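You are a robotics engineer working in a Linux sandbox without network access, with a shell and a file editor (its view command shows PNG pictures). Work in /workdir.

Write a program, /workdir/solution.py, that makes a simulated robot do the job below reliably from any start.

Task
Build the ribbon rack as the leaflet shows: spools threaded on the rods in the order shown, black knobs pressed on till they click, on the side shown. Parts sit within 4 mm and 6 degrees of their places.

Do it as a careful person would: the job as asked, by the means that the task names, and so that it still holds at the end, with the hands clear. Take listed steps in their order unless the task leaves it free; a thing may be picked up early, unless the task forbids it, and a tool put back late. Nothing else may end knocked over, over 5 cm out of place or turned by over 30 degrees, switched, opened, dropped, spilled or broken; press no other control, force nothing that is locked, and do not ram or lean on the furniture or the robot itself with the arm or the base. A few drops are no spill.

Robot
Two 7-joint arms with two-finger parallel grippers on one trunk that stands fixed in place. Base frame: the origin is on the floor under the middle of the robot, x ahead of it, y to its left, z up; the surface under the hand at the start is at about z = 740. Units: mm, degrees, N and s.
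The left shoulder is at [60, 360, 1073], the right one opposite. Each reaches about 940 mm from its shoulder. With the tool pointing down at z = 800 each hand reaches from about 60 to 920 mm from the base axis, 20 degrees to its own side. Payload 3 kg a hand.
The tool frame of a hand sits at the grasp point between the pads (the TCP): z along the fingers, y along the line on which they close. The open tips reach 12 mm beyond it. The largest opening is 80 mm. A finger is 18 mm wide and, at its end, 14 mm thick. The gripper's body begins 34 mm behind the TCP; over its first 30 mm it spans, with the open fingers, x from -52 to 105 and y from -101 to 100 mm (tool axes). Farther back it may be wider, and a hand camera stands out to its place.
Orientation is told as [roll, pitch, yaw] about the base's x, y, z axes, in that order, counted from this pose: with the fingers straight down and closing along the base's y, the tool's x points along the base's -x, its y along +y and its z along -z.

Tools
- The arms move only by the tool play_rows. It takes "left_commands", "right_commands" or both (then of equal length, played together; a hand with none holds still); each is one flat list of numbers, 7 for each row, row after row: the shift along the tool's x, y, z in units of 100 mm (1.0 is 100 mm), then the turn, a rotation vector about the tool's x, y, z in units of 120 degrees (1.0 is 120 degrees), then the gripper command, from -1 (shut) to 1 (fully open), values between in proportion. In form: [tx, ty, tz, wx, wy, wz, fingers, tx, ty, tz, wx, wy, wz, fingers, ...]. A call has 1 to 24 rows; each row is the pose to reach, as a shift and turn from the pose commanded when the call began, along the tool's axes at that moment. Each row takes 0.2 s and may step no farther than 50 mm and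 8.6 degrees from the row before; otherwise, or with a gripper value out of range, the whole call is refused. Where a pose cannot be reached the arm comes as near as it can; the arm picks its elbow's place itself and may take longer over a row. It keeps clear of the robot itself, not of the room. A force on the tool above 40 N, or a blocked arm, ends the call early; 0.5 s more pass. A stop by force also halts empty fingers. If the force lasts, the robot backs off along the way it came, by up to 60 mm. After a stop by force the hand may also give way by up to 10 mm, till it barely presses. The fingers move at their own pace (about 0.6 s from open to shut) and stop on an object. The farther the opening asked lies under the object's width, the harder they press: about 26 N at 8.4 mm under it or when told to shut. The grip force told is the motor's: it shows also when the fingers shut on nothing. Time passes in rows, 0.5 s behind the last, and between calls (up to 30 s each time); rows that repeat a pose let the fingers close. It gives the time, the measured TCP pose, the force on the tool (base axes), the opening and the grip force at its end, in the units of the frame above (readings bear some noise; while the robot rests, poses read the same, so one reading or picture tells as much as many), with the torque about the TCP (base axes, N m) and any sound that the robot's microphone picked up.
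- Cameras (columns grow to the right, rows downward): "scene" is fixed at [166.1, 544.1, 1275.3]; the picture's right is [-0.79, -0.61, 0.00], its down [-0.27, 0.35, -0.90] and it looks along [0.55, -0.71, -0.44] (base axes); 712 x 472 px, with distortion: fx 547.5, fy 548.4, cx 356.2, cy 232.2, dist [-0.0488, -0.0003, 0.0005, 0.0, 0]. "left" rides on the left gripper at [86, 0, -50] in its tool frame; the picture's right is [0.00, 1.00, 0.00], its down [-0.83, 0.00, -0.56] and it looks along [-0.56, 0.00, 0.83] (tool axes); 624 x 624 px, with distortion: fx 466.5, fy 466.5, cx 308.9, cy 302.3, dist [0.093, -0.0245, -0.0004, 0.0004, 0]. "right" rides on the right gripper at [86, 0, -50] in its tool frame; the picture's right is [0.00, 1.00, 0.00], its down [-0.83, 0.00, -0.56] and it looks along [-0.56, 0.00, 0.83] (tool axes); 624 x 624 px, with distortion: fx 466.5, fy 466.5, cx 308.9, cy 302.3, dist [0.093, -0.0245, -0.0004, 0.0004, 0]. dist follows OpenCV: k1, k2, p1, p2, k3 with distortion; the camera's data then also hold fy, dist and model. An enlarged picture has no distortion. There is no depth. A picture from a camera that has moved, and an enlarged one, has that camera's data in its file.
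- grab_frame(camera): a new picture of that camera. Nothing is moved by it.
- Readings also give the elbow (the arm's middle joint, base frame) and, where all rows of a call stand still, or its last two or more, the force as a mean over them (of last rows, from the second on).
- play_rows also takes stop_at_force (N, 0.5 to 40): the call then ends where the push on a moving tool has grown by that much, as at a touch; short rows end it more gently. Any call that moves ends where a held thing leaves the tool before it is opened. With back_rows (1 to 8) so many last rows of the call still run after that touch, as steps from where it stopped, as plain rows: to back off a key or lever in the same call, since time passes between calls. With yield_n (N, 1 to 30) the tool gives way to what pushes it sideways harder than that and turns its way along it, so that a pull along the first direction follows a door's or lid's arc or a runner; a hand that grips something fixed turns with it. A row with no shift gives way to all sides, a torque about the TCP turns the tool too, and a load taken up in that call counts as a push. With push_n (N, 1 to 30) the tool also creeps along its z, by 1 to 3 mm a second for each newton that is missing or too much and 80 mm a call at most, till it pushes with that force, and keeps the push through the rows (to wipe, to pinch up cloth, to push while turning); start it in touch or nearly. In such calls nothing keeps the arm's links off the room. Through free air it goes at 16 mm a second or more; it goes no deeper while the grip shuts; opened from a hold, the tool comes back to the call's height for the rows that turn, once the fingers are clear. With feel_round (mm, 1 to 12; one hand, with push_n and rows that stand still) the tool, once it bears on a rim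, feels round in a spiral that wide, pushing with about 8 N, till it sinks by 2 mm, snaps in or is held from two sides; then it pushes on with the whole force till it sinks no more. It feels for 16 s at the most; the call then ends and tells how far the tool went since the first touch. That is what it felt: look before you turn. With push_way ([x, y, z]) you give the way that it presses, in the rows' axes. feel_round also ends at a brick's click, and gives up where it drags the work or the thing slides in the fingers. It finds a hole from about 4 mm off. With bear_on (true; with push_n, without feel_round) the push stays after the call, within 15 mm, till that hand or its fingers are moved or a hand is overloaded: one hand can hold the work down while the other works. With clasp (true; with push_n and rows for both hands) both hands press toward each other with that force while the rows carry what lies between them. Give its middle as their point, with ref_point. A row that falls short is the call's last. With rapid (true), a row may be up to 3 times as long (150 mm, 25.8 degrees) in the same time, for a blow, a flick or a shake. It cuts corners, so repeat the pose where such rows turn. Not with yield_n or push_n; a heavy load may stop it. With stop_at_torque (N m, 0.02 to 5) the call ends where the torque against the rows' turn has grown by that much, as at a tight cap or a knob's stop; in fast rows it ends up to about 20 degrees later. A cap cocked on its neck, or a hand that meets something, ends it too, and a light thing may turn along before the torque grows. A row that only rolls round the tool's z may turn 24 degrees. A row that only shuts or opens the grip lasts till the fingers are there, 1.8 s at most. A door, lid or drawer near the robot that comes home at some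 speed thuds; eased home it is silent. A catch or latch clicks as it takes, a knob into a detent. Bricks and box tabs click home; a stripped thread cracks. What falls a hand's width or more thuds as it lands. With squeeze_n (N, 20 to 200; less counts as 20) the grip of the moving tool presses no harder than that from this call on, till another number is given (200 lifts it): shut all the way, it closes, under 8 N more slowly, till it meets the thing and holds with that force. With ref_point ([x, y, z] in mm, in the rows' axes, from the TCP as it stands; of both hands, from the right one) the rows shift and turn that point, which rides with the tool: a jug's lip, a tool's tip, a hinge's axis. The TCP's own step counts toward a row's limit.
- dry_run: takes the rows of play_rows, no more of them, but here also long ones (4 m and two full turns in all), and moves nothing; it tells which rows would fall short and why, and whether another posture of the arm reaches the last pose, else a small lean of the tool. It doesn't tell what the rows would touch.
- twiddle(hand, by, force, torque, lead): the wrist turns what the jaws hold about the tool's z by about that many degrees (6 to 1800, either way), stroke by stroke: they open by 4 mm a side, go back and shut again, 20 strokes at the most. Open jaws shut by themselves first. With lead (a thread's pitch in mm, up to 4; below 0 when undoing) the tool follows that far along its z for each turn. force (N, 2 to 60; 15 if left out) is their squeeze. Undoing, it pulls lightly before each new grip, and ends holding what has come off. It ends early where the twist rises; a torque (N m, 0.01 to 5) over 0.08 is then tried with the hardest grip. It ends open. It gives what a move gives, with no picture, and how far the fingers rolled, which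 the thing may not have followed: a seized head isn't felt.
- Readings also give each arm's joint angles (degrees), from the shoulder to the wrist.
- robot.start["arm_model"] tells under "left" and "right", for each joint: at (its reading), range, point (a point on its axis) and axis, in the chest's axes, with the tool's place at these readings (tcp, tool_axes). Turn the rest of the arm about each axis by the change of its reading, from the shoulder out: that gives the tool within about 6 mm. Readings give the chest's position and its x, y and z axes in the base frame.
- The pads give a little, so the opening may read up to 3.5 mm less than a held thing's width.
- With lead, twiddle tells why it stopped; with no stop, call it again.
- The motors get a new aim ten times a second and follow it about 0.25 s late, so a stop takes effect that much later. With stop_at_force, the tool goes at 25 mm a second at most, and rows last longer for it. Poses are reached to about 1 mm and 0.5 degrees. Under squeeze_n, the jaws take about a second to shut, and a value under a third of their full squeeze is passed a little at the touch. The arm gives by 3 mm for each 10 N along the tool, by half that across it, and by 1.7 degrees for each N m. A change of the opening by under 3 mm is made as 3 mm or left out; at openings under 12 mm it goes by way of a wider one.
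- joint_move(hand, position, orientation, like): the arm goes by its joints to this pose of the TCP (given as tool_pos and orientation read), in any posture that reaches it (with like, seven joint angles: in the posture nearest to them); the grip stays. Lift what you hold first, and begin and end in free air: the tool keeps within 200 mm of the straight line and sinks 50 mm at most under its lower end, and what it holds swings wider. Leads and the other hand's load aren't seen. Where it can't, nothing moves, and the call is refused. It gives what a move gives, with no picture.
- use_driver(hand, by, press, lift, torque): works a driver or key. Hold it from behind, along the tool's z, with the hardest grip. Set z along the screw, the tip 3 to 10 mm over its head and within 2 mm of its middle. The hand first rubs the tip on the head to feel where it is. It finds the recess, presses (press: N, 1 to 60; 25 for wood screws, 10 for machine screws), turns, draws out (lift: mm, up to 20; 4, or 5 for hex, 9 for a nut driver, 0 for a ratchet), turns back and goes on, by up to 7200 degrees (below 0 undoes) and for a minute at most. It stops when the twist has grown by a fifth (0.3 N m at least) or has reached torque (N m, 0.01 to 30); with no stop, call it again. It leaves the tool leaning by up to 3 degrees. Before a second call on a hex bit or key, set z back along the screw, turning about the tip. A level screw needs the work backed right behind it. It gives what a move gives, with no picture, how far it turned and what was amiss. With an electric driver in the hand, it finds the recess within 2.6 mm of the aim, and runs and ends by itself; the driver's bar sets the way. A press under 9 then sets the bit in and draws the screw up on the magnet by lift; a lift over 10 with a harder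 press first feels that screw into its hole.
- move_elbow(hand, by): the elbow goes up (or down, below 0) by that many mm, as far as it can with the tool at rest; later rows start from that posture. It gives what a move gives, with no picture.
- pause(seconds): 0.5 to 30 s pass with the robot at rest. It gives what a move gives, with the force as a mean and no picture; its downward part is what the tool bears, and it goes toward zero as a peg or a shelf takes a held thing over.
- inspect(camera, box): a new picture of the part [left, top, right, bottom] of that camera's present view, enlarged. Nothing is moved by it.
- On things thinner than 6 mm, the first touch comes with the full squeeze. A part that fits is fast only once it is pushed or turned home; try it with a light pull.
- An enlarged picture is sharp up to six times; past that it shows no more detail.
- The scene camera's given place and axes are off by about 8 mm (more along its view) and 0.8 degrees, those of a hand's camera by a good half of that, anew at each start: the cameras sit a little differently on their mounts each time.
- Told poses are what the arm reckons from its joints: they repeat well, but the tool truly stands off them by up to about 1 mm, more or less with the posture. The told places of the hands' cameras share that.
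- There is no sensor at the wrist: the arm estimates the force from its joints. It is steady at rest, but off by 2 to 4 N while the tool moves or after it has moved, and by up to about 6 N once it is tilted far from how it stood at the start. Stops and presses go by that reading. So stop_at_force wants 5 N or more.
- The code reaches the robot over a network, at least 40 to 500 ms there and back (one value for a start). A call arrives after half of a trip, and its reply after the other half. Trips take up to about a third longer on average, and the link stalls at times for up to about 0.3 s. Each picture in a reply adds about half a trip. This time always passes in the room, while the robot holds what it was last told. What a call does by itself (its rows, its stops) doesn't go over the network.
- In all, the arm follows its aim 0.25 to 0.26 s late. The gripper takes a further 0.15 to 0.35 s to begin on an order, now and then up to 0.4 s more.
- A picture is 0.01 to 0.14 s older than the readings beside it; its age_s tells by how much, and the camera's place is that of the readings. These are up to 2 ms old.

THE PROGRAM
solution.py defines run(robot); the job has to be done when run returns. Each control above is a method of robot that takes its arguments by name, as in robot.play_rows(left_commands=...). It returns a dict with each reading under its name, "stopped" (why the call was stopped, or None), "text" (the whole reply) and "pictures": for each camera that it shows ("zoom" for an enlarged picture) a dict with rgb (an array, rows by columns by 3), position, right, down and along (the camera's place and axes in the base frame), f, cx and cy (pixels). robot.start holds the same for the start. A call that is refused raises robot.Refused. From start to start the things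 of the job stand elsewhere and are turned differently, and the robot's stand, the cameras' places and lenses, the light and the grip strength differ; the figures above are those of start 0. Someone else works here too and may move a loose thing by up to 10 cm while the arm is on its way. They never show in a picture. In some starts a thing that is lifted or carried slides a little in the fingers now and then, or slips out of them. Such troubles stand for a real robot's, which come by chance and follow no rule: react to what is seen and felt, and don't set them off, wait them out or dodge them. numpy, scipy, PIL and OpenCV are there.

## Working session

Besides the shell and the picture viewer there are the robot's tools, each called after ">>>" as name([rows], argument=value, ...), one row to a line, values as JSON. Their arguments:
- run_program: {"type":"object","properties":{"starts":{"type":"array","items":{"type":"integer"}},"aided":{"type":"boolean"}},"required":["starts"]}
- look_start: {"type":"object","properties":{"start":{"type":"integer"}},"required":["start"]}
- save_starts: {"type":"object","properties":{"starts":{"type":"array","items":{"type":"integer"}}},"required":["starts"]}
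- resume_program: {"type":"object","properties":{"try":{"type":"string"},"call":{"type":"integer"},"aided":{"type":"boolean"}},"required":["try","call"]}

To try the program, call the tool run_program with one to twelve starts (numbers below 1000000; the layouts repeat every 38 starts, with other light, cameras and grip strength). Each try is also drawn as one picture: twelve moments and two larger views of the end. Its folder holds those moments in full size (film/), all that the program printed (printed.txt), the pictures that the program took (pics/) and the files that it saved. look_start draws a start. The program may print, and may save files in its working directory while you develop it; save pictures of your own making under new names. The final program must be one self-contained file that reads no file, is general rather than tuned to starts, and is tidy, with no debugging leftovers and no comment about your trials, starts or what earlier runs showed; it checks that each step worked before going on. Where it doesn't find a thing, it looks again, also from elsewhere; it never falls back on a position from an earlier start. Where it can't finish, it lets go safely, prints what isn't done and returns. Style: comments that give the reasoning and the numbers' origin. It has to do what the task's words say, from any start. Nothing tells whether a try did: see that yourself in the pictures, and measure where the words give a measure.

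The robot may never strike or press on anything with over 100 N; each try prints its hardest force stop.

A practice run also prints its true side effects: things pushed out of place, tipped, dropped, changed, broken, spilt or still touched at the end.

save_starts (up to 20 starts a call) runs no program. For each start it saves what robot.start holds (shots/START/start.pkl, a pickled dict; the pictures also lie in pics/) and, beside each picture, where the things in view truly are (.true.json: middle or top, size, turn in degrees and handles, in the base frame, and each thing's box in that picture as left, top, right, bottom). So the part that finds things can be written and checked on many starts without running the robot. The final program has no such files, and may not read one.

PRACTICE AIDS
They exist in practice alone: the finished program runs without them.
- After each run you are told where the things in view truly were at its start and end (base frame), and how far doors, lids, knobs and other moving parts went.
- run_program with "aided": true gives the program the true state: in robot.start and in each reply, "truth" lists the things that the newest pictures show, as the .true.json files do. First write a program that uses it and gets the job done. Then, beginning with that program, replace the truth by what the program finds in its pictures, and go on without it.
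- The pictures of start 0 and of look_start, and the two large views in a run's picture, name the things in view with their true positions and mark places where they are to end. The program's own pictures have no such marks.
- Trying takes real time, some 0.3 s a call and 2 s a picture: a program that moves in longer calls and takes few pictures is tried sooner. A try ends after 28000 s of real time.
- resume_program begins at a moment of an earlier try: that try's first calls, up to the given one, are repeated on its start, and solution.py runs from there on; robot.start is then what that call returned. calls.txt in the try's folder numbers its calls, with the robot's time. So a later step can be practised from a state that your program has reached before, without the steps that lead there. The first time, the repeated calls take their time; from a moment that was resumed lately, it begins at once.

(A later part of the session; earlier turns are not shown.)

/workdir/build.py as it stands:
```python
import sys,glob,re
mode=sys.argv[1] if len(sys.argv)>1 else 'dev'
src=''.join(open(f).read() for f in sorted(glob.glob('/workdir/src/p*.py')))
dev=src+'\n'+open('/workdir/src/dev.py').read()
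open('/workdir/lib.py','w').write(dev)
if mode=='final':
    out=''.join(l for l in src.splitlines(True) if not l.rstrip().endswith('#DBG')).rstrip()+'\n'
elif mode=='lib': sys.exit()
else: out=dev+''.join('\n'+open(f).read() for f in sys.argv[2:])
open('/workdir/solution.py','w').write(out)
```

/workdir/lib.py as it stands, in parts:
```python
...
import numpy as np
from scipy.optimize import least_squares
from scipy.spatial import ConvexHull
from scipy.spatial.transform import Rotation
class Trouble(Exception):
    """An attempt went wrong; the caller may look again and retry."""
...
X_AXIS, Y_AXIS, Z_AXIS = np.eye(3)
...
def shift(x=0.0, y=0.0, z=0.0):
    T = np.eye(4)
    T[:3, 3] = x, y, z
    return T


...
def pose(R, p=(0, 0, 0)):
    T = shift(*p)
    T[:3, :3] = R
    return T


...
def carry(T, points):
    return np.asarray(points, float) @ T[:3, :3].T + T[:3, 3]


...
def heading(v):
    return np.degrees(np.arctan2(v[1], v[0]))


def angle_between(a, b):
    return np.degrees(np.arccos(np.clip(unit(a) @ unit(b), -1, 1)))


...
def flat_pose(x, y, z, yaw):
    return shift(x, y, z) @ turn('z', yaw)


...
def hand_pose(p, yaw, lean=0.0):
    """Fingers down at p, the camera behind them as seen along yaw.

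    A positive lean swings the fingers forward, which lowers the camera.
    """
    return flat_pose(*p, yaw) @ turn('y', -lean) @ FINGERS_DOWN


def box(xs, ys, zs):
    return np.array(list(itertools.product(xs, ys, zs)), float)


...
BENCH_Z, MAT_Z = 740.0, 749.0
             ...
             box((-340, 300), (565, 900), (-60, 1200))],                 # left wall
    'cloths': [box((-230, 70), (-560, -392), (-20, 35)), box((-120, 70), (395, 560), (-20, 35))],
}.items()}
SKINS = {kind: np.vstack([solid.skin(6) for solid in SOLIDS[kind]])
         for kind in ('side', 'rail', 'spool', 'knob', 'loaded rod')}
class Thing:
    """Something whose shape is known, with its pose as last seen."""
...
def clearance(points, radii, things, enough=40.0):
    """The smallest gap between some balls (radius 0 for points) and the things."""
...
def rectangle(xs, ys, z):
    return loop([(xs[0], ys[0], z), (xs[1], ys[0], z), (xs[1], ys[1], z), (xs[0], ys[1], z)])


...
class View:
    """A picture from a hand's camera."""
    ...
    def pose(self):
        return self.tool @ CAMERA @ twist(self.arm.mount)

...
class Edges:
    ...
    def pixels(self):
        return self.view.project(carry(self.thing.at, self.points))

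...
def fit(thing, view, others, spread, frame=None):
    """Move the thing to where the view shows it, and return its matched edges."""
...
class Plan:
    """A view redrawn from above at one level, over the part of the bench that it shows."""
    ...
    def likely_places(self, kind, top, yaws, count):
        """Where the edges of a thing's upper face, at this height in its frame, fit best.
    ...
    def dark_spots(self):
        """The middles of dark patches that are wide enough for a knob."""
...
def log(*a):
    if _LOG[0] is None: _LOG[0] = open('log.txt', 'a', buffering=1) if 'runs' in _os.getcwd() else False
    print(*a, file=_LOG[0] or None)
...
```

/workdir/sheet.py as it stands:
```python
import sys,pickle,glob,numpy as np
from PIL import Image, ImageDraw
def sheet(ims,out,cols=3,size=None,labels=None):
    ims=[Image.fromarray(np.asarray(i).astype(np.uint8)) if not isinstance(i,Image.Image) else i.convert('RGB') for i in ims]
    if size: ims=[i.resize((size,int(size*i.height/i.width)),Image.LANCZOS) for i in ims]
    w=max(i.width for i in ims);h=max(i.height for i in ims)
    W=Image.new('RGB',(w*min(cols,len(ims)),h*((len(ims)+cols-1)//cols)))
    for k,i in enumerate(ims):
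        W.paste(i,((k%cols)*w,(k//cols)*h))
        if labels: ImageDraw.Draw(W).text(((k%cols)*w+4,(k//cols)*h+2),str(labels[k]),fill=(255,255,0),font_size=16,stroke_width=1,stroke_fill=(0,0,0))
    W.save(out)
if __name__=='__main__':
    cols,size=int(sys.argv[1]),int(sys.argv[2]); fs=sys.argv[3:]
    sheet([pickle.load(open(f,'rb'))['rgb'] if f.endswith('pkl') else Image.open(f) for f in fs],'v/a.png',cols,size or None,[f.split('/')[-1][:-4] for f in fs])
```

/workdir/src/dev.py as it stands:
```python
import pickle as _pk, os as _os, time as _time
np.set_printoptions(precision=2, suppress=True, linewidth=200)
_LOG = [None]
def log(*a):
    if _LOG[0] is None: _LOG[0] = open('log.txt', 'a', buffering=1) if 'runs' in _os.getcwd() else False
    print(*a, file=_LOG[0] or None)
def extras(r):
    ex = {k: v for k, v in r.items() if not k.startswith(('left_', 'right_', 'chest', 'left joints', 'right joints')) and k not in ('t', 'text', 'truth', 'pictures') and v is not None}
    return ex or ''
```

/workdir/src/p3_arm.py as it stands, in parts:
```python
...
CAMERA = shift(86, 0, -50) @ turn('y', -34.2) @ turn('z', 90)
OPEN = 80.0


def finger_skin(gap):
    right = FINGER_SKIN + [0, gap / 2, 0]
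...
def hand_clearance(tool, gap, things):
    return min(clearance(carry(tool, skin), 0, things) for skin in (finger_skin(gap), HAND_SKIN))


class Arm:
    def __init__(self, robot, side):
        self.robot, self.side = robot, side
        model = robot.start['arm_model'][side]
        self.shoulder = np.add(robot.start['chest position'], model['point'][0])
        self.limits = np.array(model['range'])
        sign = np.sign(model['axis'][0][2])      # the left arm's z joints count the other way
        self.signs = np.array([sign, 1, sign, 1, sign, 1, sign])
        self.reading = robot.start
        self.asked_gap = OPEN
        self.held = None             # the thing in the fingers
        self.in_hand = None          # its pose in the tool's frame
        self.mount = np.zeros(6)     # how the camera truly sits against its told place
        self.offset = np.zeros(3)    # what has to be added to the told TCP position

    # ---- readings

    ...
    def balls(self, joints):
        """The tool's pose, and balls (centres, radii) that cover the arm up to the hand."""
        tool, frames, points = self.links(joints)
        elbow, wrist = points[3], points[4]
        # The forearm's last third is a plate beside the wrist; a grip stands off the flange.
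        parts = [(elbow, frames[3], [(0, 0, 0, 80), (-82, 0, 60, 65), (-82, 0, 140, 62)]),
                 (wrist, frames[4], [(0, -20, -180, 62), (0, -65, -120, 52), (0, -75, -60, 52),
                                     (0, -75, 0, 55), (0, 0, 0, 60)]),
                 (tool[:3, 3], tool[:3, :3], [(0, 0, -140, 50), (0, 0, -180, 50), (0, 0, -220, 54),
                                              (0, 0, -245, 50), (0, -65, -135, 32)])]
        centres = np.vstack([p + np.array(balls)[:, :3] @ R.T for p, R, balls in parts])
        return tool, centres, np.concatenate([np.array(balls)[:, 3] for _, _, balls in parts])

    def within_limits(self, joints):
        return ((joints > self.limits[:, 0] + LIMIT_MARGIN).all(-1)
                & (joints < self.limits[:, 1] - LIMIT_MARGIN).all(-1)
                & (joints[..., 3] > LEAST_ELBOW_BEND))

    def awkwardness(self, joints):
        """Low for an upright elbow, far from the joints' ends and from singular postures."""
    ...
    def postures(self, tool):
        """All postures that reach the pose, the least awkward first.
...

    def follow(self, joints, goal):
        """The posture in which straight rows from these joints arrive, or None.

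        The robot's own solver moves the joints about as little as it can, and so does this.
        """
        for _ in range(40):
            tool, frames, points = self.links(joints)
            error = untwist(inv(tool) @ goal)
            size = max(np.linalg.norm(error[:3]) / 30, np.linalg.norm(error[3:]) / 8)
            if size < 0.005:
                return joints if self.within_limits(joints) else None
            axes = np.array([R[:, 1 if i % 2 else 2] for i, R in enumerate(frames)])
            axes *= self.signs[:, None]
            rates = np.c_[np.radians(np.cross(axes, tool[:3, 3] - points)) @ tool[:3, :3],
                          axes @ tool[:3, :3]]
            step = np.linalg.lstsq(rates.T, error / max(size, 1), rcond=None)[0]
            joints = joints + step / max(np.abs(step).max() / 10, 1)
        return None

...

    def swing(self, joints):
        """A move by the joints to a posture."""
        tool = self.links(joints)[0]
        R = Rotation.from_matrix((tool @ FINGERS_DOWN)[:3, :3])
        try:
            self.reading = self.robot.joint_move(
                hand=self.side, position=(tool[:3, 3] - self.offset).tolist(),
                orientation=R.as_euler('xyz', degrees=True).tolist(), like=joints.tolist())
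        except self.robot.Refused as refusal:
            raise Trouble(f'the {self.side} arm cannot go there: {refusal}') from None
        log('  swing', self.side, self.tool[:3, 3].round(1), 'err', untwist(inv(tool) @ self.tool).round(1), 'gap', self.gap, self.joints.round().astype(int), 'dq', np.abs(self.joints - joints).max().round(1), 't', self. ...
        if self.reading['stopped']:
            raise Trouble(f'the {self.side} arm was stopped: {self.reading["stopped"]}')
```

```bash
cd /workdir && cat >> src/dev.py <<'E'

def draw(view, matches, scale=1, crop=False):
    from PIL import Image, ImageDraw
    im = np.clip(view.image, 0, 255); im = (im / 255) ** 0.75 * 255
    im = Image.fromarray(im.astype(np.uint8)); im = im.resize((im.width * scale, im.height * scale), Image.BICUBIC); d = ImageDraw.Draw(im)
    allp = []
    for e in matches:
        if not len(e.points): continue
        ok = (e.weights > 0.5) & (np.abs(e.misses) < 1.5)
        for p, g in zip((e.pixels + 0.5) * scale, ok):
            d.rectangle([p[0] - .7, p[1] - .7, p[0] + .7, p[1] + .7], fill=(0, 255, 0) if g else (255, 0, 255))
        p = (e.pixels.mean(0) + .5) * scale; allp.append(e.pixels * scale)
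        d.text(tuple(p), f'{e.thing.name[:6]} {e.support:.2f}', fill=(255, 255, 0), stroke_width=1, stroke_fill=(0, 0, 0), font_size=13)
    if crop and allp:
        P = np.vstack(allp); c = (P.min(0) + P.max(0)) / 2; h = (P.max(0) - P.min(0)).max() / 2 + 20
        im = im.crop((int(c[0] - h), int(c[1] - h), int(c[0] + h), int(c[1] + h)))
    return im
E
python3 build.py lib && cat > t1.py <<'E'
from lib import *
import pickle,glob,time
from sheet import sheet
class FA:
    def __init__(s): s.mount=np.zeros(6)
arm=FA()
def load(f):
    c=pickle.load(open(f,'rb')); arm.tool=pose(c['tool'][1],c['tool'][0]); arm.gap=c.get('gap',80); return View(arm,c)
V=[load(f) for f in sorted(glob.glob('runs/006_start2/p*.pkl'))]
c=pickle.load(open('runs/006_start2/p00.pkl','rb'))
print(V[0].pose[:3,:3].T, c['right'],c['down'],c['along'])
ims=[]
for i in (1,3,7,8,10,14):
    v=V[i]; M=[]
    t=time.time(); P=Plan(v,769,[]); t1=time.time()
    for T in P.likely_places('spool',10,[0],8):
        e=fit(Thing('spool',T),v,[],(3,3,3,8,8,1e-3)); print(i,'spool',e.thing.at[:3,3],angle_between(e.thing.at[:3,2],Z_AXIS).round(1),round(e.support,2),round(e.share,2))
        if e.support>.3:M.append(e)
    t2=time.time()
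    for kind,top in(('rail',20),('base',18)):
      for T in P.likely_places(kind,top,np.arange(-90,90,2),2):
        e=fit(Thing(kind,T),v,[],(3,3,3,.5,.5,1.5)); print(i,kind,e.thing.at[:3,3],heading(e.thing.at[:3,0]).round(1),round(e.support,2),round(e.share,2))
        if e.support>.3:M.append(e)
    t3=time.time()
    for T in Plan(v,755,[]).likely_places('mat',6,np.arange(-5,5.1,1),2):
        e=fit(Thing('mat',T),v,[],(3,3,3,.5,.5,1)); print(i,'mat',e.thing.at[:3,3],heading(e.thing.at[:3,0]).round(1),round(e.support,2),round(e.share,2))
        if e.support>.3:M.append(e)
    print('times',t1-t,t2-t1,t3-t2,time.time()-t3, P.dark_spots())
    ims.append(draw(v,M))
sheet(ims,'v/a.png',3)
E
python3 t1.py
```

```text
[[-0.    1.   -0.  ]
 [ 0.83  0.    0.56]
 [ 0.56  0.   -0.83]] [-0.  1. -0.] [0.83 0.   0.56] [ 0.56 -0.   -0.83]
1 spool [ 755.81 -297.66  761.35] 1.0 0.93 1.0
1 spool [ 645.04 -357.23  762.19] 0.5 1.0 1.0
1 spool [ 734.4  -386.9   760.04] 2.8 0.98 1.0
1 spool [ 627.88 -272.35  762.42] 1.0 0.92 1.0
1 spool [ 849.92 -296.21  761.38] 1.7 0.91 0.76
1 spool [ 837.17 -302.09  757.45] 1.6 0.31 0.95
1 spool [ 740.96 -215.04  765.  ] 10.6 0.15 0.89
1 spool [ 611.51 -443.45  758.8 ] 5.6 0.08 0.95
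1 rail [ 789.03 -239.31  747.81] 2.7 0.47 0.86
1 rail [ 766.41 -418.83  750.13] 0.8 0.33 0.96
1 base [ 803.61 -328.64  748.47] 0.5 0.22 0.76
1 base [ 713.32 -328.95  750.68] 0.9 0.19 1.0
1 mat [786.57 -43.79 751.51] 0.7 0.94 0.14
1 mat [ 773.16 -355.9   748.66] -5.2 0.14 0.3
times 0.0481114387512207 0.18529796600341797 3.89900803565979 0.6552524566650391 [[ 660.5 -461.5  769. ]
 [ 710.  -416.5  769. ]
 [ 744.5 -193.   769. ]
 [ 752.  -242.5  769. ]
 [ 752.  -241.   769. ]
 [ 813.5 -238.   769. ]
 [ 821.  -316.   769. ]]
3 spool [ 761.44 -294.81  761.27] 0.7 0.91 1.0
3 spool [ 650.99 -354.5   760.71] 0.3 0.9 1.0
3 spool [ 740.83 -385.61  758.23] 2.8 0.93 1.0
3 spool [ 633.73 -269.69  761.09] 1.2 1.0 1.0
3 spool [ 839.65 -300.97  759.15] 7.9 0.23 0.58
3 spool [ 717.17 -441.14  758.54] 7.7 0.23 1.0
3 spool [ 694.67 -519.44  758.68] 3.0 0.19 1.0
3 spool [ 633.47 -431.53  760.2 ] 3.4 0.2 0.98
3 rail [ 771.12 -475.52  751.13] -18.2 0.27 1.0
3 rail [ 735.79 -469.8   756.81] -18.9 0.27 1.0
3 base [ 803.63 -411.9   751.16] -9.4 0.17 0.82
3 base [ 722.2  -401.19  750.5 ] -3.6 0.13 0.97
3 mat [792.61 -37.64 753.01] 0.9 0.89 0.14
3 mat [ 825.77 -480.74  746.3 ] -2.5 0.26 0.3
times 0.023276805877685547 0.16387295722961426 3.8041598796844482 0.5129036903381348 [[ 633.5 -593.5  769. ]
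 [ 711.5 -409.   769. ]
 [ 752.  -188.5  769. ]
 [ 822.5 -302.5  769. ]]
7 spool [602.11  60.3  759.07] 1.8 0.3 1.0
7 spool [602.49  71.7  761.21] 8.5 0.33 1.0
7 spool [ 605.67 -155.42  760.71] 3.1 0.28 1.0
7 spool [704.86  92.57 760.05] 9.3 0.22 1.0
7 spool [593.   -32.09 758.5 ] 9.3 0.22 1.0
7 spool [ 748.3  -193.35  761.19] 4.7 0.23 1.0
7 spool [576.11 -27.75 755.08] 4.0 0.14 1.0
7 spool [ 707.95 -182.32  760.24] 4.7 0.24 1.0
7 rail [745.74  20.26 753.34] 0.9 0.59 1.0
7 rail [ 769.18 -102.88  749.06] 0.7 0.81 1.0
7 base [759.07 -40.06 749.74] 0.8 0.93 1.0
7 base [758.9  -27.21 749.85] 0.6 0.53 1.0
7 mat [783.57 -40.41 742.93] 0.9 0.6 0.59
7 mat [784.69 -74.77 753.64] 0.7 0.45 0.57
times 0.02087998390197754 0.13073158264160156 3.677879571914673 0.5335068702697754 [[ 584.   -28.   769. ]
 [ 731.   140.   769. ]
 [ 776.   137.   769. ]
 [ 791.  -217.   769. ]
 [ 810.5 -215.5  769. ]
 [ 818.   192.5  769. ]
 [ 837.5   23.   769. ]
 [ 839.    81.5  769. ]]
8 spool [836.6  309.16 757.67] 0.8 0.8 1.0
8 spool [605.29 180.8  757.87] 0.4 0.77 1.0
8 spool [710.49 218.33 758.37] 0.1 0.9 1.0
8 spool [614.83 281.94 758.08] 0.5 0.67 1.0
8 spool [ 612.42 -163.77  758.58] 7.4 0.33 1.0
8 spool [607.08  47.15 759.89] 10.5 0.3 1.0
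8 spool [802.15 345.14 760.33] 4.6 0.42 1.0
8 spool [598.33 -36.31 758.8 ] 4.6 0.2 1.0
8 rail [750.38  12.29 748.26] 0.7 0.73 1.0
8 rail [ 754.05 -113.93  753.26] 0.7 0.63 1.0
8 base [761.67 -48.44 748.62] 0.9 0.95 1.0
8 base [761.88 -61.55 749.2 ] 0.8 0.54 1.0
8 mat [788.91 -52.82 753.78] 0.8 0.58 0.73
8 mat [787.27 186.47 750.75] 0.9 0.42 0.94
times 0.02640247344970703 0.14340710639953613 3.7762603759765625 0.5520904064178467 [[ 542.   -25.   769. ]
 [ 603.5 -182.5  769. ]
 [ 603.5  -52.   769. ]
 [ 624.5  140.   769. ]
 [ 690.5 -113.5  769. ]
 [ 690.5 -112.   769. ]
 [ 692.  -113.5  769. ]
 [ 692.  -112.   769. ]
 [ 693.5 -113.5  769. ]
 [ 693.5 -112.   769. ]
 [ 695.  -113.5  769. ]
 [ 695.  -112.   769. ]
 [ 696.5 -113.5  769. ]
 [ 696.5 -112.   769. ]
 [ 698.  -113.5  769. ]
 [ 698.  -112.   769. ]
 [ 699.5 -113.5  769. ]
 [ 699.5 -112.   769. ]
 [ 701.  -113.5  769. ]
 [ 701.  -112.   769. ]
 [ 702.5 -113.5  769. ]
 [ 702.5 -112.   769. ]
 [ 716.    11.   769. ]
 [ 716.    12.5  769. ]
 [ 717.5   11.   769. ]
 [ 717.5   12.5  769. ]
 [ 719.    11.   769. ]
 [ 719.    12.5  769. ]
 [ 720.5   11.   769. ]
 [ 720.5   12.5  769. ]
 [ 722.    11.   769. ]
 [ 722.    12.5  769. ]
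 [ 723.5   11.   769. ]
 [ 723.5   12.5  769. ]
 [ 725.    11.   769. ]
 [ 725.    12.5  769. ]
 [ 726.5   11.   769. ]
 [ 726.5   12.5  769. ]
 [ 728.    11.   769. ]
 [ 728.    12.5  769. ]
 [ 728.    63.5  769. ]
 [ 729.5   11.   769. ]
 [ 729.5   12.5  769. ]
 [ 731.  -202.   769. ]
 [ 731.    11.   769. ]
 [ 731.    12.5  769. ]
 [ 732.5   11.   769. ]
 [ 732.5   12.5  769. ]
 [ 734.    11.   769. ]
 [ 734.    12.5  769. ]
 [ 735.5   11.   769. ]
 [ 735.5   12.5  769. ]
 [ 737.    11.   769. ]
 [ 737.    12.5  769. ]
 [ 738.5   11.   769. ]
 [ 738.5   12.5  769. ]
 [ 740.    11.   769. ]
 [ 740.    12.5  769. ]
 [ 741.5   11.   769. ]
 [ 741.5   12.5  769. ]
 [ 743.    11.   769. ]
 [ 743.    12.5  769. ]
 [ 744.5   11.   769. ]
 [ 744.5   12.5  769. ]
 [ 746.    11.   769. ]
 [ 746.    12.5  769. ]
 [ 747.5   11.   769. ]
 [ 747.5   12.5  769. ]
 [ 749.    11.   769. ]
 [ 749.    12.5  769. ]
 [ 750.5   11.   769. ]
 [ 750.5   12.5  769. ]
 [ 752.    11.   769. ]
 [ 752.    12.5  769. ]
 [ 753.5   11.   769. ]
 [ 753.5   12.5  769. ]
 [ 755.    11.   769. ]
 [ 755.    12.5  769. ]
 [ 756.5   11.   769. ]
 [ 756.5   12.5  769. ]
 [ 756.5   65.   769. ]
 [ 756.5  330.5  769. ]
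 [ 758.    11.   769. ]
 [ 758.    12.5  769. ]
 [ 759.5   11.   769. ]
 [ 759.5   12.5  769. ]
 [ 761.    11.   769. ]
 [ 761.    12.5  769. ]
 [ 762.5   11.   769. ]
 [ 762.5   12.5  769. ]
 [ 764.    11.   769. ]
 [ 764.    12.5  769. ]
 [ 765.5   11.   769. ]
 [ 765.5   12.5  769. ]
 [ 767.    11.   769. ]
 [ 767.    12.5  769. ]
 [ 768.5   11.   769. ]
 [ 768.5   12.5  769. ]
 [ 770.    11.   769. ]
 [ 770.    12.5  769. ]
 [ 771.5   11.   769. ]
 [ 771.5   12.5  769. ]
 [ 773.    11.   769. ]
 [ 773.    12.5  769. ]
 [ 774.5   11.   769. ]
 [ 774.5   12.5  769. ]
 [ 776.    11.   769. ]
 [ 776.    12.5  769. ]
 [ 777.5   11.   769. ]
 [ 777.5   12.5  769. ]
 [ 786.5   65.   769. ]
 [ 815.   270.5  769. ]
 [ 819.5 -196.   769. ]
 [ 833.    12.5  769. ]
 [ 842.   264.5  769. ]
 [ 857.   488.   769. ]
 [ 912.5  419.   769. ]
 [ 926.    38.   769. ]
 [ 926.    39.5  769. ]
 [ 926.    41.   769. ]
 [ 926.    42.5  769. ]
 [ 926.    44.   769. ]
 [ 926.    45.5  769. ]
 [ 926.    47.   769. ]
 [ 926.    48.5  769. ]
 [ 926.    50.   769. ]
 [ 926.    51.5  769. ]
 [ 926.    53.   769. ]
 [ 926.    54.5  769. ]
 [ 926.    56.   769. ]
 [ 926.    57.5  769. ]
 [ 926.    59.   769. ]
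 [ 926.    60.5  769. ]
 [ 926.    62.   769. ]
 [ 926.    63.5  769. ]
 [ 926.    65.   769. ]
 [ 926.    66.5  769. ]
 [ 926.    68.   769. ]
 [ 926.    69.5  769. ]
 [ 926.    71.   769. ]
 [ 926.    72.5  769. ]
 [ 926.    74.   769. ]
 [ 926.   488.   769. ]
 [ 927.5   38.   769. ]
 [ 927.5   39.5  769. ]
 [ 927.5   41.   769. ]
 [ 927.5   42.5  769. ]
 [ 927.5   44.   769. ]
 [ 927.5   45.5  769. ]
 [ 927.5   47.   769. ]
 [ 927.5   48.5  769. ]
 [ 927.5   50.   769. ]
 [ 927.5   51.5  769. ]
 [ 927.5   53.   769. ]
 [ 927.5   54.5  769. ]
 [ 927.5   56.   769. ]
 [ 927.5   57.5  769. ]
 [ 927.5   59.   769. ]
 [ 927.5   60.5  769. ]
 [ 927.5   62.   769. ]
 [ 927.5   63.5  769. ]
 [ 927.5   65.   769. ]
 [ 927.5   66.5  769. ]
 [ 927.5   68.   769. ]
 [ 927.5   69.5  769. ]
 [ 927.5   71.   769. ]
 [ 927.5   72.5  769. ]
 [ 927.5   74.   769. ]]
10 spool [ 849.57 -304.13  758.5 ] 0.3 0.96 0.74
10 spool [708.67 219.42 758.29] 0.3 0.75 1.0
10 spool [ 755.62 -305.58  758.7 ] 0.4 1.0 0.36
10 spool [614.16 139.39 757.25] 4.7 0.29 0.75
10 spool [798.58 343.2  758.79] 3.1 0.37 1.0
10 spool [ 609.09 -170.88  759.62] 12.0 0.33 0.81
10 spool [706.98 304.69 756.79] 4.3 0.39 1.0
10 spool [700.45 177.83 763.29] 23.3 0.54 1.0
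10 rail [748.37  10.78 748.69] 0.3 0.82 1.0
10 rail [767.33  11.38 748.34] 0.2 0.82 1.0
10 base [758.84 -48.76 748.97] 0.7 0.72 1.0
10 base [758.9  -63.5  749.35] 1.0 0.41 1.0
10 mat [786.05 -54.29 752.17] 0.6 0.52 0.7
10 mat [787.17 -93.15 751.  ] 1.2 0.41 0.68
times 0.026601552963256836 0.13776755332946777 3.6408469676971436 0.5518410205841064 [[ 600.5  -56.5  769. ]
 [ 672.5 -145.   769. ]
 [ 683.  -113.5  769. ]
 [ 707.  -143.5  769. ]
 [ 708.5 -143.5  769. ]
 [ 716.    50.   769. ]
 [ 731.  -253.   769. ]
 [ 732.5 -253.   769. ]
 [ 734.  -253.   769. ]
 [ 735.5 -253.   769. ]
 [ 755.   314.   769. ]
 [ 759.5 -113.5  769. ]
 [ 759.5 -112.   769. ]
 [ 761.  -143.5  769. ]
 [ 761.    51.5  769. ]
 [ 762.5 -251.5  769. ]
 [ 788.    51.5  769. ]
 [ 792.5 -200.5  769. ]
 [ 795.5 -250.   769. ]
 [ 822.5   54.5  769. ]
 [ 831.5 -248.5  769. ]
 [ 834.5 -247.   769. ]
 [ 921.5  464.   769. ]
 [ 945.5  488.   769. ]]
14 spool [ 596.84 -153.63  757.05] 14.6 0.24 0.98
14 spool [602.32  61.39 760.06] 20.7 0.35 0.67
14 spool [584.37 -19.14 758.34] 12.5 0.18 1.0
14 spool [521.42  -6.11 761.38] 4.5 0.19 1.0
14 spool [ 682.28 -104.13  757.  ] 2.2 0.23 1.0
14 spool [681.52   5.37 757.79] 4.0 0.18 1.0
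14 spool [ 478.3  -153.11  756.5 ] 5.8 0.11 1.0
14 spool [568.24 -64.58 758.06] 4.9 0.11 1.0
14 rail [652.84 -44.42 747.51] -89.5 0.58 1.0
14 rail [539.06 -87.27 749.13] -89.3 0.32 1.0
14 base [742.46 -40.68 751.92] 0.6 0.64 0.46
14 base [759.25 -40.53 751.97] 0.6 0.96 0.4
14 mat [785.7  -38.81 748.78] 0.6 0.85 0.25
14 mat [785.31 -88.   751.49] 0.6 0.45 0.27
times 0.02041459083557129 0.14012360572814941 3.6424453258514404 0.5217814445495605 [[ 576.5  -29.5  769. ]
 [ 648.5  -58.   769. ]
 [ 648.5  -56.5  769. ]
 [ 648.5  -55.   769. ]
 [ 648.5  -53.5  769. ]
 [ 648.5  -52.   769. ]
 [ 648.5  -50.5  769. ]
 [ 648.5  -49.   769. ]
 [ 648.5  -47.5  769. ]
 [ 648.5  -46.   769. ]
 [ 648.5  -44.5  769. ]
 [ 648.5  -43.   769. ]
 [ 648.5  -41.5  769. ]
 [ 648.5  -40.   769. ]
 [ 648.5  -38.5  769. ]
 [ 648.5  -37.   769. ]
 [ 648.5  -35.5  769. ]
 [ 648.5  -34.   769. ]
 [ 648.5  -32.5  769. ]
 [ 648.5  -31.   769. ]
 [ 648.5  -29.5  769. ]
 [ 648.5  -28.   769. ]
 [ 648.5  -26.5  769. ]
 [ 648.5  -25.   769. ]
 [ 648.5  -23.5  769. ]
 [ 648.5  -22.   769. ]
 [ 648.5  -20.5  769. ]
 [ 648.5  -19.   769. ]
 [ 648.5  -17.5  769. ]
 [ 648.5  -16.   769. ]
 [ 648.5  -14.5  769. ]
 [ 648.5  -13.   769. ]
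 [ 648.5  -11.5  769. ]
 [ 648.5  -10.   769. ]
 [ 648.5   -8.5  769. ]
 [ 648.5   -7.   769. ]
 [ 648.5   -5.5  769. ]
 [ 648.5   -4.   769. ]
 [ 648.5   -2.5  769. ]
 [ 648.5   -1.   769. ]
 [ 648.5    0.5  769. ]
 [ 648.5    2.   769. ]
 [ 650.  -112.   769. ]
 [ 650.   -58.   769. ]
 [ 650.   -56.5  769. ]
 [ 650.   -55.   769. ]
 [ 650.   -53.5  769. ]
 [ 650.   -52.   769. ]
 [ 650.   -50.5  769. ]
 [ 650.   -49.   769. ]
 [ 650.   -47.5  769. ]
 [ 650.   -46.   769. ]
 [ 650.   -44.5  769. ]
 [ 650.   -43.   769. ]
 [ 650.   -41.5  769. ]
 [ 650.   -40.   769. ]
 [ 650.   -38.5  769. ]
 [ 650.   -37.   769. ]
 [ 650.   -35.5  769. ]
 [ 650.   -34.   769. ]
 [ 650.   -32.5  769. ]
 [ 650.   -31.   769. ]
 [ 650.   -29.5  769. ]
 [ 650.   -28.   769. ]
 [ 650.   -26.5  769. ]
 [ 650.   -25.   769. ]
 [ 650.   -23.5  769. ]
 [ 650.   -22.   769. ]
 [ 650.   -20.5  769. ]
 [ 650.   -19.   769. ]
 [ 650.   -17.5  769. ]
 [ 650.   -16.   769. ]
 [ 650.   -14.5  769. ]
 [ 650.   -13.   769. ]
 [ 650.   -11.5  769. ]
 [ 650.   -10.   769. ]
 [ 650.    -8.5  769. ]
 [ 650.    -7.   769. ]
 [ 650.    -5.5  769. ]
 [ 650.    -4.   769. ]
 [ 650.    -2.5  769. ]
 [ 650.    -1.   769. ]
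 [ 650.     0.5  769. ]
 [ 650.     2.   769. ]]
```

View /workdir/v/a.png

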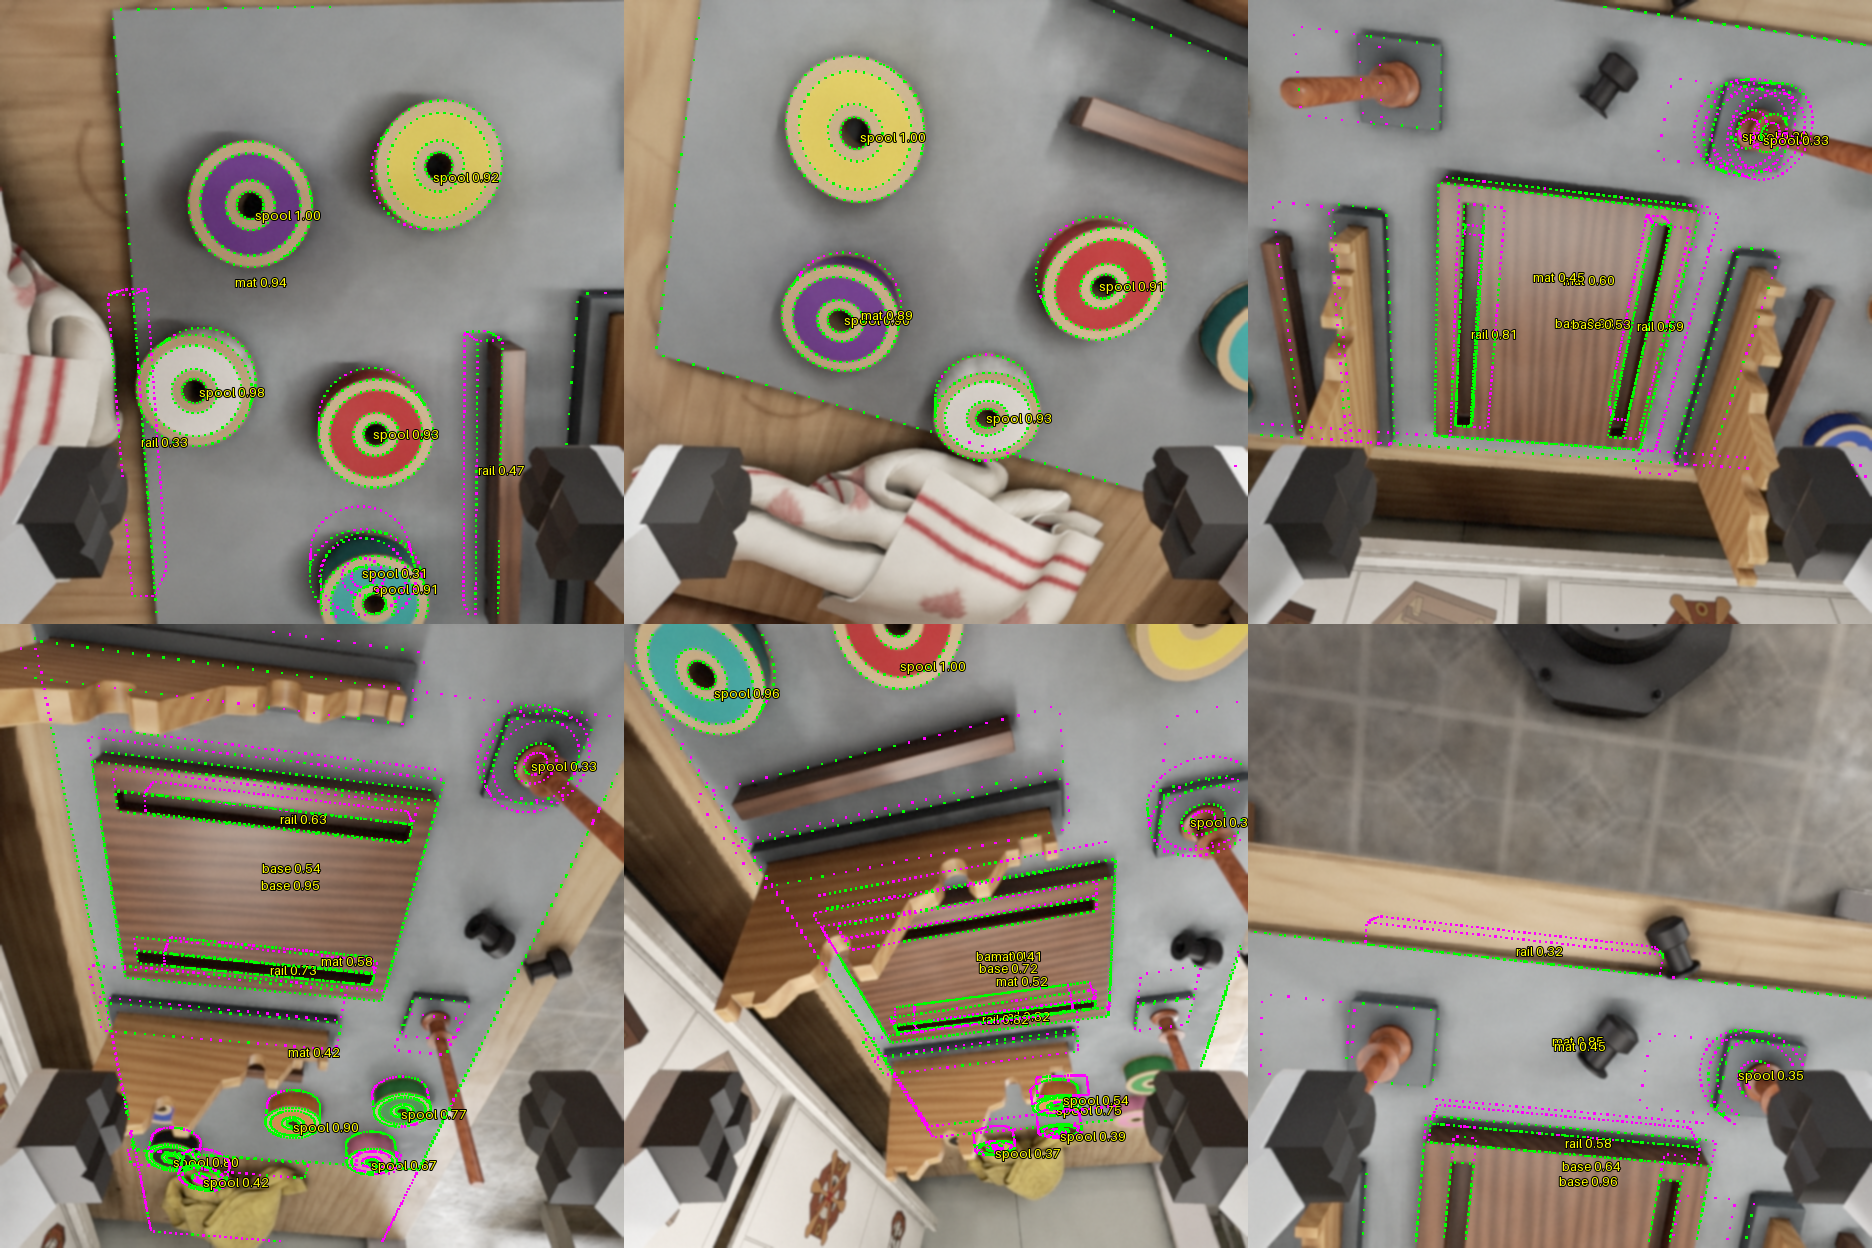

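```bash
cd /workdir && cat > src/p5_ways.py <<'E'
# --------------------------------------------------------------------------
# Ways through the room
# --------------------------------------------------------------------------

# Roughly how far the hand travels per degree of each joint.
JOINT_LEVERS = np.array([14, 14, 10, 10, 6, 6, 3])
TRAVEL_GAP = 18.0      # the gap kept on the way, where the way's ends have that much


def camera_pose(target, distance, yaw, slant):
    """The tool's pose that has the camera look at the target, slant degrees off straight down."""
    T = hand_pose((0, 0, 0), yaw, slant - 34.2)
    return shift(*(target - carry(T @ CAMERA, (0, 0, distance)))) @ T


class Ways:
    """Knows what stands where, and takes the arms past it."""

    def __init__(self, robot):
        self.robot = robot
        self.arms = [Arm(robot, 'left'), Arm(robot, 'right')]
        self.parts = []
        # Till the mat is seen, keep clear of the room wherever the robot may stand in it.
        self.furniture = [Thing(kind, flat_pose(725, y, MAT_Z, 0))
                          for y in (-150, 70) for kind in ('room', 'unseen')]
        self.random = np.random.default_rng(0)

    def things(self, *but):
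        return [thing for thing in self.furniture + self.parts
                if thing not in but and not any(thing is arm.held for arm in self.arms)]

    def other(self, arm):
        return self.arms[arm is self.arms[0]]

    def arm_gap(self, arm, joints, things, other_joints=None):
        """The arm's gap to the things, to the trunk and to the other arm."""
        _, centres, radii = arm.balls(joints)
        other = self.other(arm)
        _, its_centres, its_radii = other.balls(other.joints if other_joints is None else other_joints)
        between = np.linalg.norm(centres[:, None] - its_centres, axis=2) - radii[:, None] - its_radii
        links, hand = slice(0, -HAND_BALLS), slice(-HAND_BALLS, None)
        return min(clearance(centres[links], radii[links], things), between.min(),
                   (centres[hand, 0] - radii[hand]).min() - TRUNK_FRONT)

    def gap_at(self, arm, joints, things):
        """The gap around the arm, its hand and what that holds."""
        tool = arm.links(joints)[0]
        gap = min(self.arm_gap(arm, joints, things), hand_clearance(tool, arm.gap, things))
        if arm.held:
            gap = min(gap, clearance(carry(tool @ arm.in_hand, SKINS[arm.held.kind]), 0, things))
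        return gap

    def is_free(self, arm, start, goal, things, margin):
        """Is the way free along which the joints turn evenly from one posture to the other?"""
        length, done = np.abs(goal - start) @ JOINT_LEVERS, 0.0
        while done < length:
            gap = self.gap_at(arm, start + (goal - start) * done / length, things)
            if gap < margin:
                return False
            done += gap - margin + 10
        return True

    def route(self, arm, goal):
        """Postures that lead to the goal: directly, over the top, or by random detours."""
        things, start = self.things(), arm.joints
        margin = min(TRAVEL_GAP, *(self.gap_at(arm, q, things) - 3 for q in (start, goal)))
        if self.is_free(arm, start, goal, things, margin):
            return [goal]

        def lifts(joints):
            tool = arm.links(joints)[0]
            moved = (arm.follow(joints, shift(-back, 0, up) @ tool)
                     for back, up in ((0, 60), (30, 130), (60, 200), (120, 120), (140, 250)))
            return [q for q in moved if q is not None]

        stops = [start, goal] + lifts(start) + lifts(goal) + lifts((start + goal) / 2)
        known = {}
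        for _ in range(8):
            stops = stops[:2] + [q for q in stops[2:] if arm.within_limits(q)
                                 and self.gap_at(arm, q, things) > margin]
            lengths = np.abs(np.array(stops)[:, None] - stops) @ JOINT_LEVERS + 150
            while True:      # check only those stretches that the shortest way would use
                before = dijkstra(lengths, indices=1, return_predecessors=True)[1]
                if before[0] < 0:
                    break
                way = [0]
                while way[-1] != 1:
                    way.append(before[way[-1]])
                for i, j in zip(way, way[1:]):
                    if (i, j) not in known:
                        known[i, j] = known[j, i] = self.is_free(arm, stops[i], stops[j], things, margin)
                    if not known[i, j]:
                        lengths[i, j] = lengths[j, i] = np.inf
                        break
                else:
                    return [stops[i] for i in way[1:]]
            mixes = self.random.dirichlet([1, 1, 1], 12) @ [start, goal, arm.parked]
            stops += list(mixes + self.random.normal(0, 12, mixes.shape))
        raise Trouble(f'no free way for the {arm.side} arm')

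    def travel(self, arm, goal):
        """Take the arm to a posture."""
        for stop in self.route(arm, goal):
            start = arm.joints
            # In short stretches joint_move has no cause to leave the way that was checked.
            count = int(np.abs(stop - start) @ JOINT_LEVERS / 1500) + 1
            for k in range(1, count + 1):
                if np.abs(stop - arm.joints).max() > 0.5:
                    arm.swing(start + (stop - start) * k / count)

    def free_posture(self, arm, tool):
        """A posture for this pose that touches nothing and is near the present one, or None."""
        things = self.things()
        for joints in arm.choices(tool, arm.joints):
            if self.gap_at(arm, joints, things) > 10:
                return joints
        return None

    def go_to(self, arm, poses):
        """Go to the first of these poses that can be reached.  Tells whether there was one."""
        self.park(self.other(arm))
        for tool in poses:
            joints = self.free_posture(arm, tool)
            if joints is not None:
                self.travel(arm, joints)
                return True
        return False

    def park(self, arm):
        if np.abs(arm.joints - arm.parked).max() > 10:
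            self.travel(arm, arm.parked)


E
python3 - <<'E'
s=open('/workdir/src/p3_arm.py').read()
s=s.replace("""OPEN = 80.0
""","""OPEN = 80.0
HAND_BALLS = 5
TRUNK_FRONT = 130.0
""")
s=s.replace("""                                              (0, 0, -245, 50), (0, -65, -135, 32)])]""","""                                              (0, 0, -245, 50), (0, -65, -135, 32)]),
                 (tool[:3, 3], tool[:3, :3], [(0, -60, -80, 65), (0, 60, -80, 65), (0, 0, -80, 65),
                                              (80, 0, -70, 40), (0, 0, -10, 65)])]""")
s=s.replace('''"""The tool's pose, and balls (centres, radii) that cover the arm up to the hand."""''','''"""The tool's pose, and balls (centres, radii) that cover the arm and, last, the hand."""''')
s=s.replace("""        self.offset = np.zeros(3)    # what has to be added to the told TCP position
""","""        self.offset = np.zeros(3)    # what has to be added to the told TCP position
        self.parked = self.postures(hand_pose((330, 0.85 * self.shoulder[1], 1080), 0))[0]
""")
s=s.replace("""    def follow(self, joints, goal):""","""    def choices(self, tool, near, count=5):
        \"\"\"A few postures for the pose that differ well, easy ones near the given one first.\"\"\"
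        found = self.postures(tool)
        found = found[np.argsort(self.awkwardness(found) + (((found - near) / 150) ** 2).sum(1))]
        for _ in range(count):
            if len(found):
                yield found[0]
                found = found[np.abs(found - found[0]).max(1) > 20]

    def follow(self, joints, goal):""")
s=s.replace("""    def swing(self, joints):""","""    def look(self):
        \"\"\"A picture from the hand's camera; an enlarged one is free of distortion.\"\"\"
        reply = self.robot.inspect(camera=self.side, box=[0, 0, 624, 624])
        save_view(self, reply)  #DBG
        return View(self, reply['pictures']['zoom'])

    def swing(self, joints):""")
open('/workdir/src/p3_arm.py','w').write(s)
s=open('/workdir/src/p2_kit.py').read()
s=s.replace("""    'cloths':""","""    'unseen': [box((-260, 120), (-420, 420), (-10, 160))],
    'cloths':""")
open('/workdir/src/p2_kit.py','w').write(s)
s=open('/workdir/src/p1_geometry.py').read()
s=s.replace("from scipy.optimize import least_squares\n","from scipy.optimize import linear_sum_assignment\nfrom scipy.sparse.csgraph import dijkstra\n")
open('/workdir/src/p1_geometry.py','w').write(s)
E
cat >> src/dev.py <<'E'

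_N = [0]
def save_view(arm, reply):
    _N[0] += 1
    c = dict(reply['pictures']['zoom']); c['rgb'] = cv2.imencode('.png', np.asarray(c['rgb']))[1]
    c.update(tool=arm.tool, gap=arm.gap, side=arm.side, mount=arm.mount.copy(), truth=reply.get('truth'), call=getattr(arm.robot, '_n', None),
             reading={k: v for k, v in reply.items() if k not in ('pictures', 'truth')}, held=arm.held and (arm.held.kind, arm.held.name, arm.in_hand))
    _pk.dump(c, open(f'v{_N[0]:03d}.pkl', 'wb'))
    log(f'  view v{_N[0]:03d} call', c['call'])
class FakeArm:
    def __init__(s, side): s.mount = np.zeros(6); s.side = side; s.held = None
def load_view(f, arms=None):
    c = _pk.load(open(f, 'rb')); c['rgb'] = cv2.imdecode(c['rgb'], 1)
    arm = FakeArm(c['side']) if arms is None else arms.setdefault(c['side'], FakeArm(c['side']))
    if arms is None: arm.mount = c['mount']
    arm.tool, arm.gap = c['tool'], c['gap']
    v = View(arm, c); v.raw = c
    return v
E
cat > x1.py <<'E'
def run(robot):
    w=Ways(robot)
    log([a.parked.round() for a in w.arms])
    tr={}
    for arm in w.arms:
        assert w.go_to(arm,[camera_pose(np.array([640,-40,MAT_Z]),410,0,20)])
        v=arm.look()
        if arm is w.arms[0]:
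            best=max((fit(Thing('mat',T),v,[],(3,3,3,.5,.5,1)) for T in Plan(v,755,[]).likely_places('mat',6,np.arange(-5,5.1,1),3)),key=lambda e:e.support)
            M=flat_pose(*best.thing.at[:2,3],MAT_Z,heading(best.thing.at[:3,0]))
            print('mat',M[:2,3],heading(M[:3,0]),best.support)
            w.furniture=[Thing('room',M),Thing('cloths',M),Thing('unseen',M)]
        s=1 if arm.side=='left' else -1
        for x,y,d,yaw,sl in [(-70,270,400,0,15),(-70,270,330,-50,30),(-70,270,330,60,30),(-100,280,280,0,34)]:
            ok=w.go_to(arm,[camera_pose(carry(M,(x,s*y,0)),d,s*yaw,sl)])
            if ok: arm.look()
            else: log('no way',x,y,d,yaw,sl)
    print('t',arm.reading['t'])
E
python3 build.py dev x1.py && python3 - <<'E'
import sys; sys.path.insert(0,'/workdir')
from lib import *
import pickle,time
class R: pass
r=R(); r.start=pickle.load(open('/workdir/shots/0/start.pkl','rb'))
w=Ways(r); print([a.parked.round() for a in w.arms], w.arms[0].limits.tolist())
for a in w.arms:
    t=time.time(); print(w.route(a,a.parked),time.time()-t)
    T=camera_pose(np.array([640,-40,MAT_Z]),410,0,20); print(T[:3,3],w.free_posture(a,T))
E
```

```text
[array([-46., -75.,  43., 158.,  41.,  92., -30.]), array([-46., -75.,  43., 158.,  41.,  92., -30.])] [[-164.0, 164.0], [-99.0, 99.0], [-164.0, 164.0], [6.0, 174.0], [-164.0, 164.0], [-33.0, 179.0], [-209.0, 119.0]]
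[array([-45.57, -74.87,  42.88, 157.55,  41.08,  91.65, -30.5 ])] 0.07429361343383789
[ 570.88  -40.   1064.71] [35.1  25.95  0.58 81.68  8.01 84.05 34.  ]
[array([-45.57, -74.87,  42.88, 157.55,  41.08,  91.66, -30.5 ])] 0.04462552070617676
[ 570.88  -40.   1064.71] None
```

```bash
cd /workdir && python3 - <<'E'
from lib import *
import pickle,time
class R: pass
r=R(); r.start=pickle.load(open('/workdir/shots/0/start.pkl','rb'))
w=Ways(r); a=w.arms[0]
for p in [(450,300,1050),(450,300,980),(420,300,950),(450,460,1000),(400,460,950),(450,260,1000),(480,300,1000)]:
    q=a.postures(hand_pose(p,0))[0]; print(p,q.round(),a.awkwardness(q).round(2),a.links(q)[2][3].round())
P=[]
for s in range(38):
    st=pickle.load(open(f'/workdir/shots/{s}/start.pkl','rb')); P.append(st['left_tool_pos']+st['right_tool_pos']+list(st['left_elbow'])+list(st['right_elbow']))
P=np.array(P); print(P.min(0),P.max(0),sep='\n')
E
```

```text
(450, 300, 1050) [  8. -25.   1. 148.   0.  58.   8.] 0.0 [  -1.  368. 1394.]
(450, 300, 980) [  8. -19.   1. 154.   0.  45.   8.] 0.14 [  36.  362. 1399.]
(420, 300, 950) [ 11. -20.  -1. 160.  -1.  40.  10.] 0.83 [  28.  368. 1398.]
(450, 460, 1000) [-13. -20.  -1. 151.  -1.  49. -14.] 0.02 [  32.  355. 1398.]
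(400, 460, 950) [-18. -23.   1. 162.   1.  40. -17.] 1.12 [  18.  344. 1396.]
(450, 260, 1000) [ 15. -20.  -0. 151.  -0.  49.  15.] 0.02 [  33.  368. 1398.]
(480, 300, 1000) [ 10. -16.  -1. 147.  -1.  49.   8.] 0.0 [  54.  363. 1399.]
[ 405.8   57.8  991.5  466.7 -411.8  994.1   17.2  304.  1356.     6.9 -363.1 1362. ]
[ 646.5  346.  1096.8  654.9 -125.8 1097.3  213.2  358.  1399.1  207.8 -322.1 1399.1]
```

```bash
cd /workdir && python3 - <<'E'
s=open('/workdir/src/p3_arm.py').read()
s=s.replace("""        self.parked = self.postures(hand_pose((330, 0.85 * self.shoulder[1], 1080), 0))[0]
""","""        self.outward = np.sign(self.shoulder[1])
        self.parked = self.posture_over(300 * self.outward)
""")
s=s.replace("""    def choices(self""","""    def posture_over(self, y):
        \"\"\"A resting posture: the hand at this y, drawn back above the bench's front edge.\"\"\"
        return self.postures(hand_pose((450, y, 1030), 0))[0]

    def choices(self""")
open('/workdir/src/p3_arm.py','w').write(s)
s=open('/workdir/x1.py').read()
s=s.replace("""Thing('unseen',M)]
""","""Thing('unseen',M)]
            for a in w.arms: a.parked=a.posture_over(M[1,3]+420*a.outward)
""")
open('/workdir/x1.py','w').write(s)
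E
python3 build.py dev x1.py
```

```text
(no output)
```

>>> run_program(starts=[0], aided=true)

```text
start 0: the program ran to its end; ended at 34 s after 17 calls; force stops 0; side effects: none; picture: runs/008_start0/film.png
truly, at the start (base frame, mm): ribbon rack base middle [759.0, -122.0, 758.0], turned 97.0 degrees; notched rack side middle [795.0, -2.0, 811.0], turned -90.0 degrees; cross rail middle [800.0, 50.0, 759.0], turned -2.0 degrees; ribbon rod middle [615.0, -30.0, 822.0], turned -90.0 degrees; small red ribbon spool middle [721.0, -493.0, 759.0], turned 163.0 degrees; small orange ribbon spool middle [551.0, 91.0, 757.0], turned 91.0 degrees; small yellow ribbon spool middle [654.0, -353.0, 759.0], turned -94.0 degrees; small green ribbon spool middle [655.0, 59.0, 759.0], turned -24.0 degrees; small teal ribbon spool middle [856.0, -398.0, 759.0], turned -90.0 degrees; notched rack side middle [795.0, -278.0, 811.0], turned -90.0 degrees; cross rail middle [800.0, -330.0, 759.0], turned 2.0 degrees; ribbon rod middle [615.0, -250.0, 822.0], turned -90.0 degrees; small blue ribbon spool middle [856.0, 118.0, 759.0], turned -90.0 degrees; small purple ribbon spool middle [636.0, -494.0, 759.0], turned 74.0 degrees; small pink ribbon spool middle [600.0, 177.0, 759.0], turned 119.0 degrees; small white ribbon spool middle [815.0, -480.0, 759.0], turned -90.0 degrees
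truly, at the end (base frame, mm): ribbon rack base middle [759.0, -122.0, 758.0], turned 97.0 degrees; notched rack side middle [795.0, -2.0, 811.0], turned -90.0 degrees; cross rail middle [800.0, 50.0, 759.0], turned -2.0 degrees; ribbon rod middle [615.0, -30.0, 822.0], turned -90.0 degrees; small red ribbon spool middle [721.0, -493.0, 759.0], turned 163.0 degrees; small orange ribbon spool middle [551.0, 91.0, 757.0], turned 91.0 degrees; small yellow ribbon spool middle [654.0, -353.0, 759.0], turned -94.0 degrees; small green ribbon spool middle [655.0, 59.0, 759.0], turned -24.0 degrees; small teal ribbon spool middle [856.0, -398.0, 759.0], turned -90.0 degrees; notched rack side middle [795.0, -278.0, 811.0], turned -90.0 degrees; cross rail middle [800.0, -330.0, 759.0], turned 2.0 degrees; ribbon rod middle [615.0, -250.0, 822.0], turned -90.0 degrees; small blue ribbon spool middle [856.0, 118.0, 759.0], turned -90.0 degrees; small purple ribbon spool middle [636.0, -494.0, 759.0], turned 74.0 degrees; small pink ribbon spool middle [600.0, 177.0, 759.0], turned 119.0 degrees; small white ribbon spool middle [815.0, -480.0, 759.0], turned -90.0 degrees
mat [ 799.38 -144.38] -0.07107053473847108 0.7035842
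t 33.8
```

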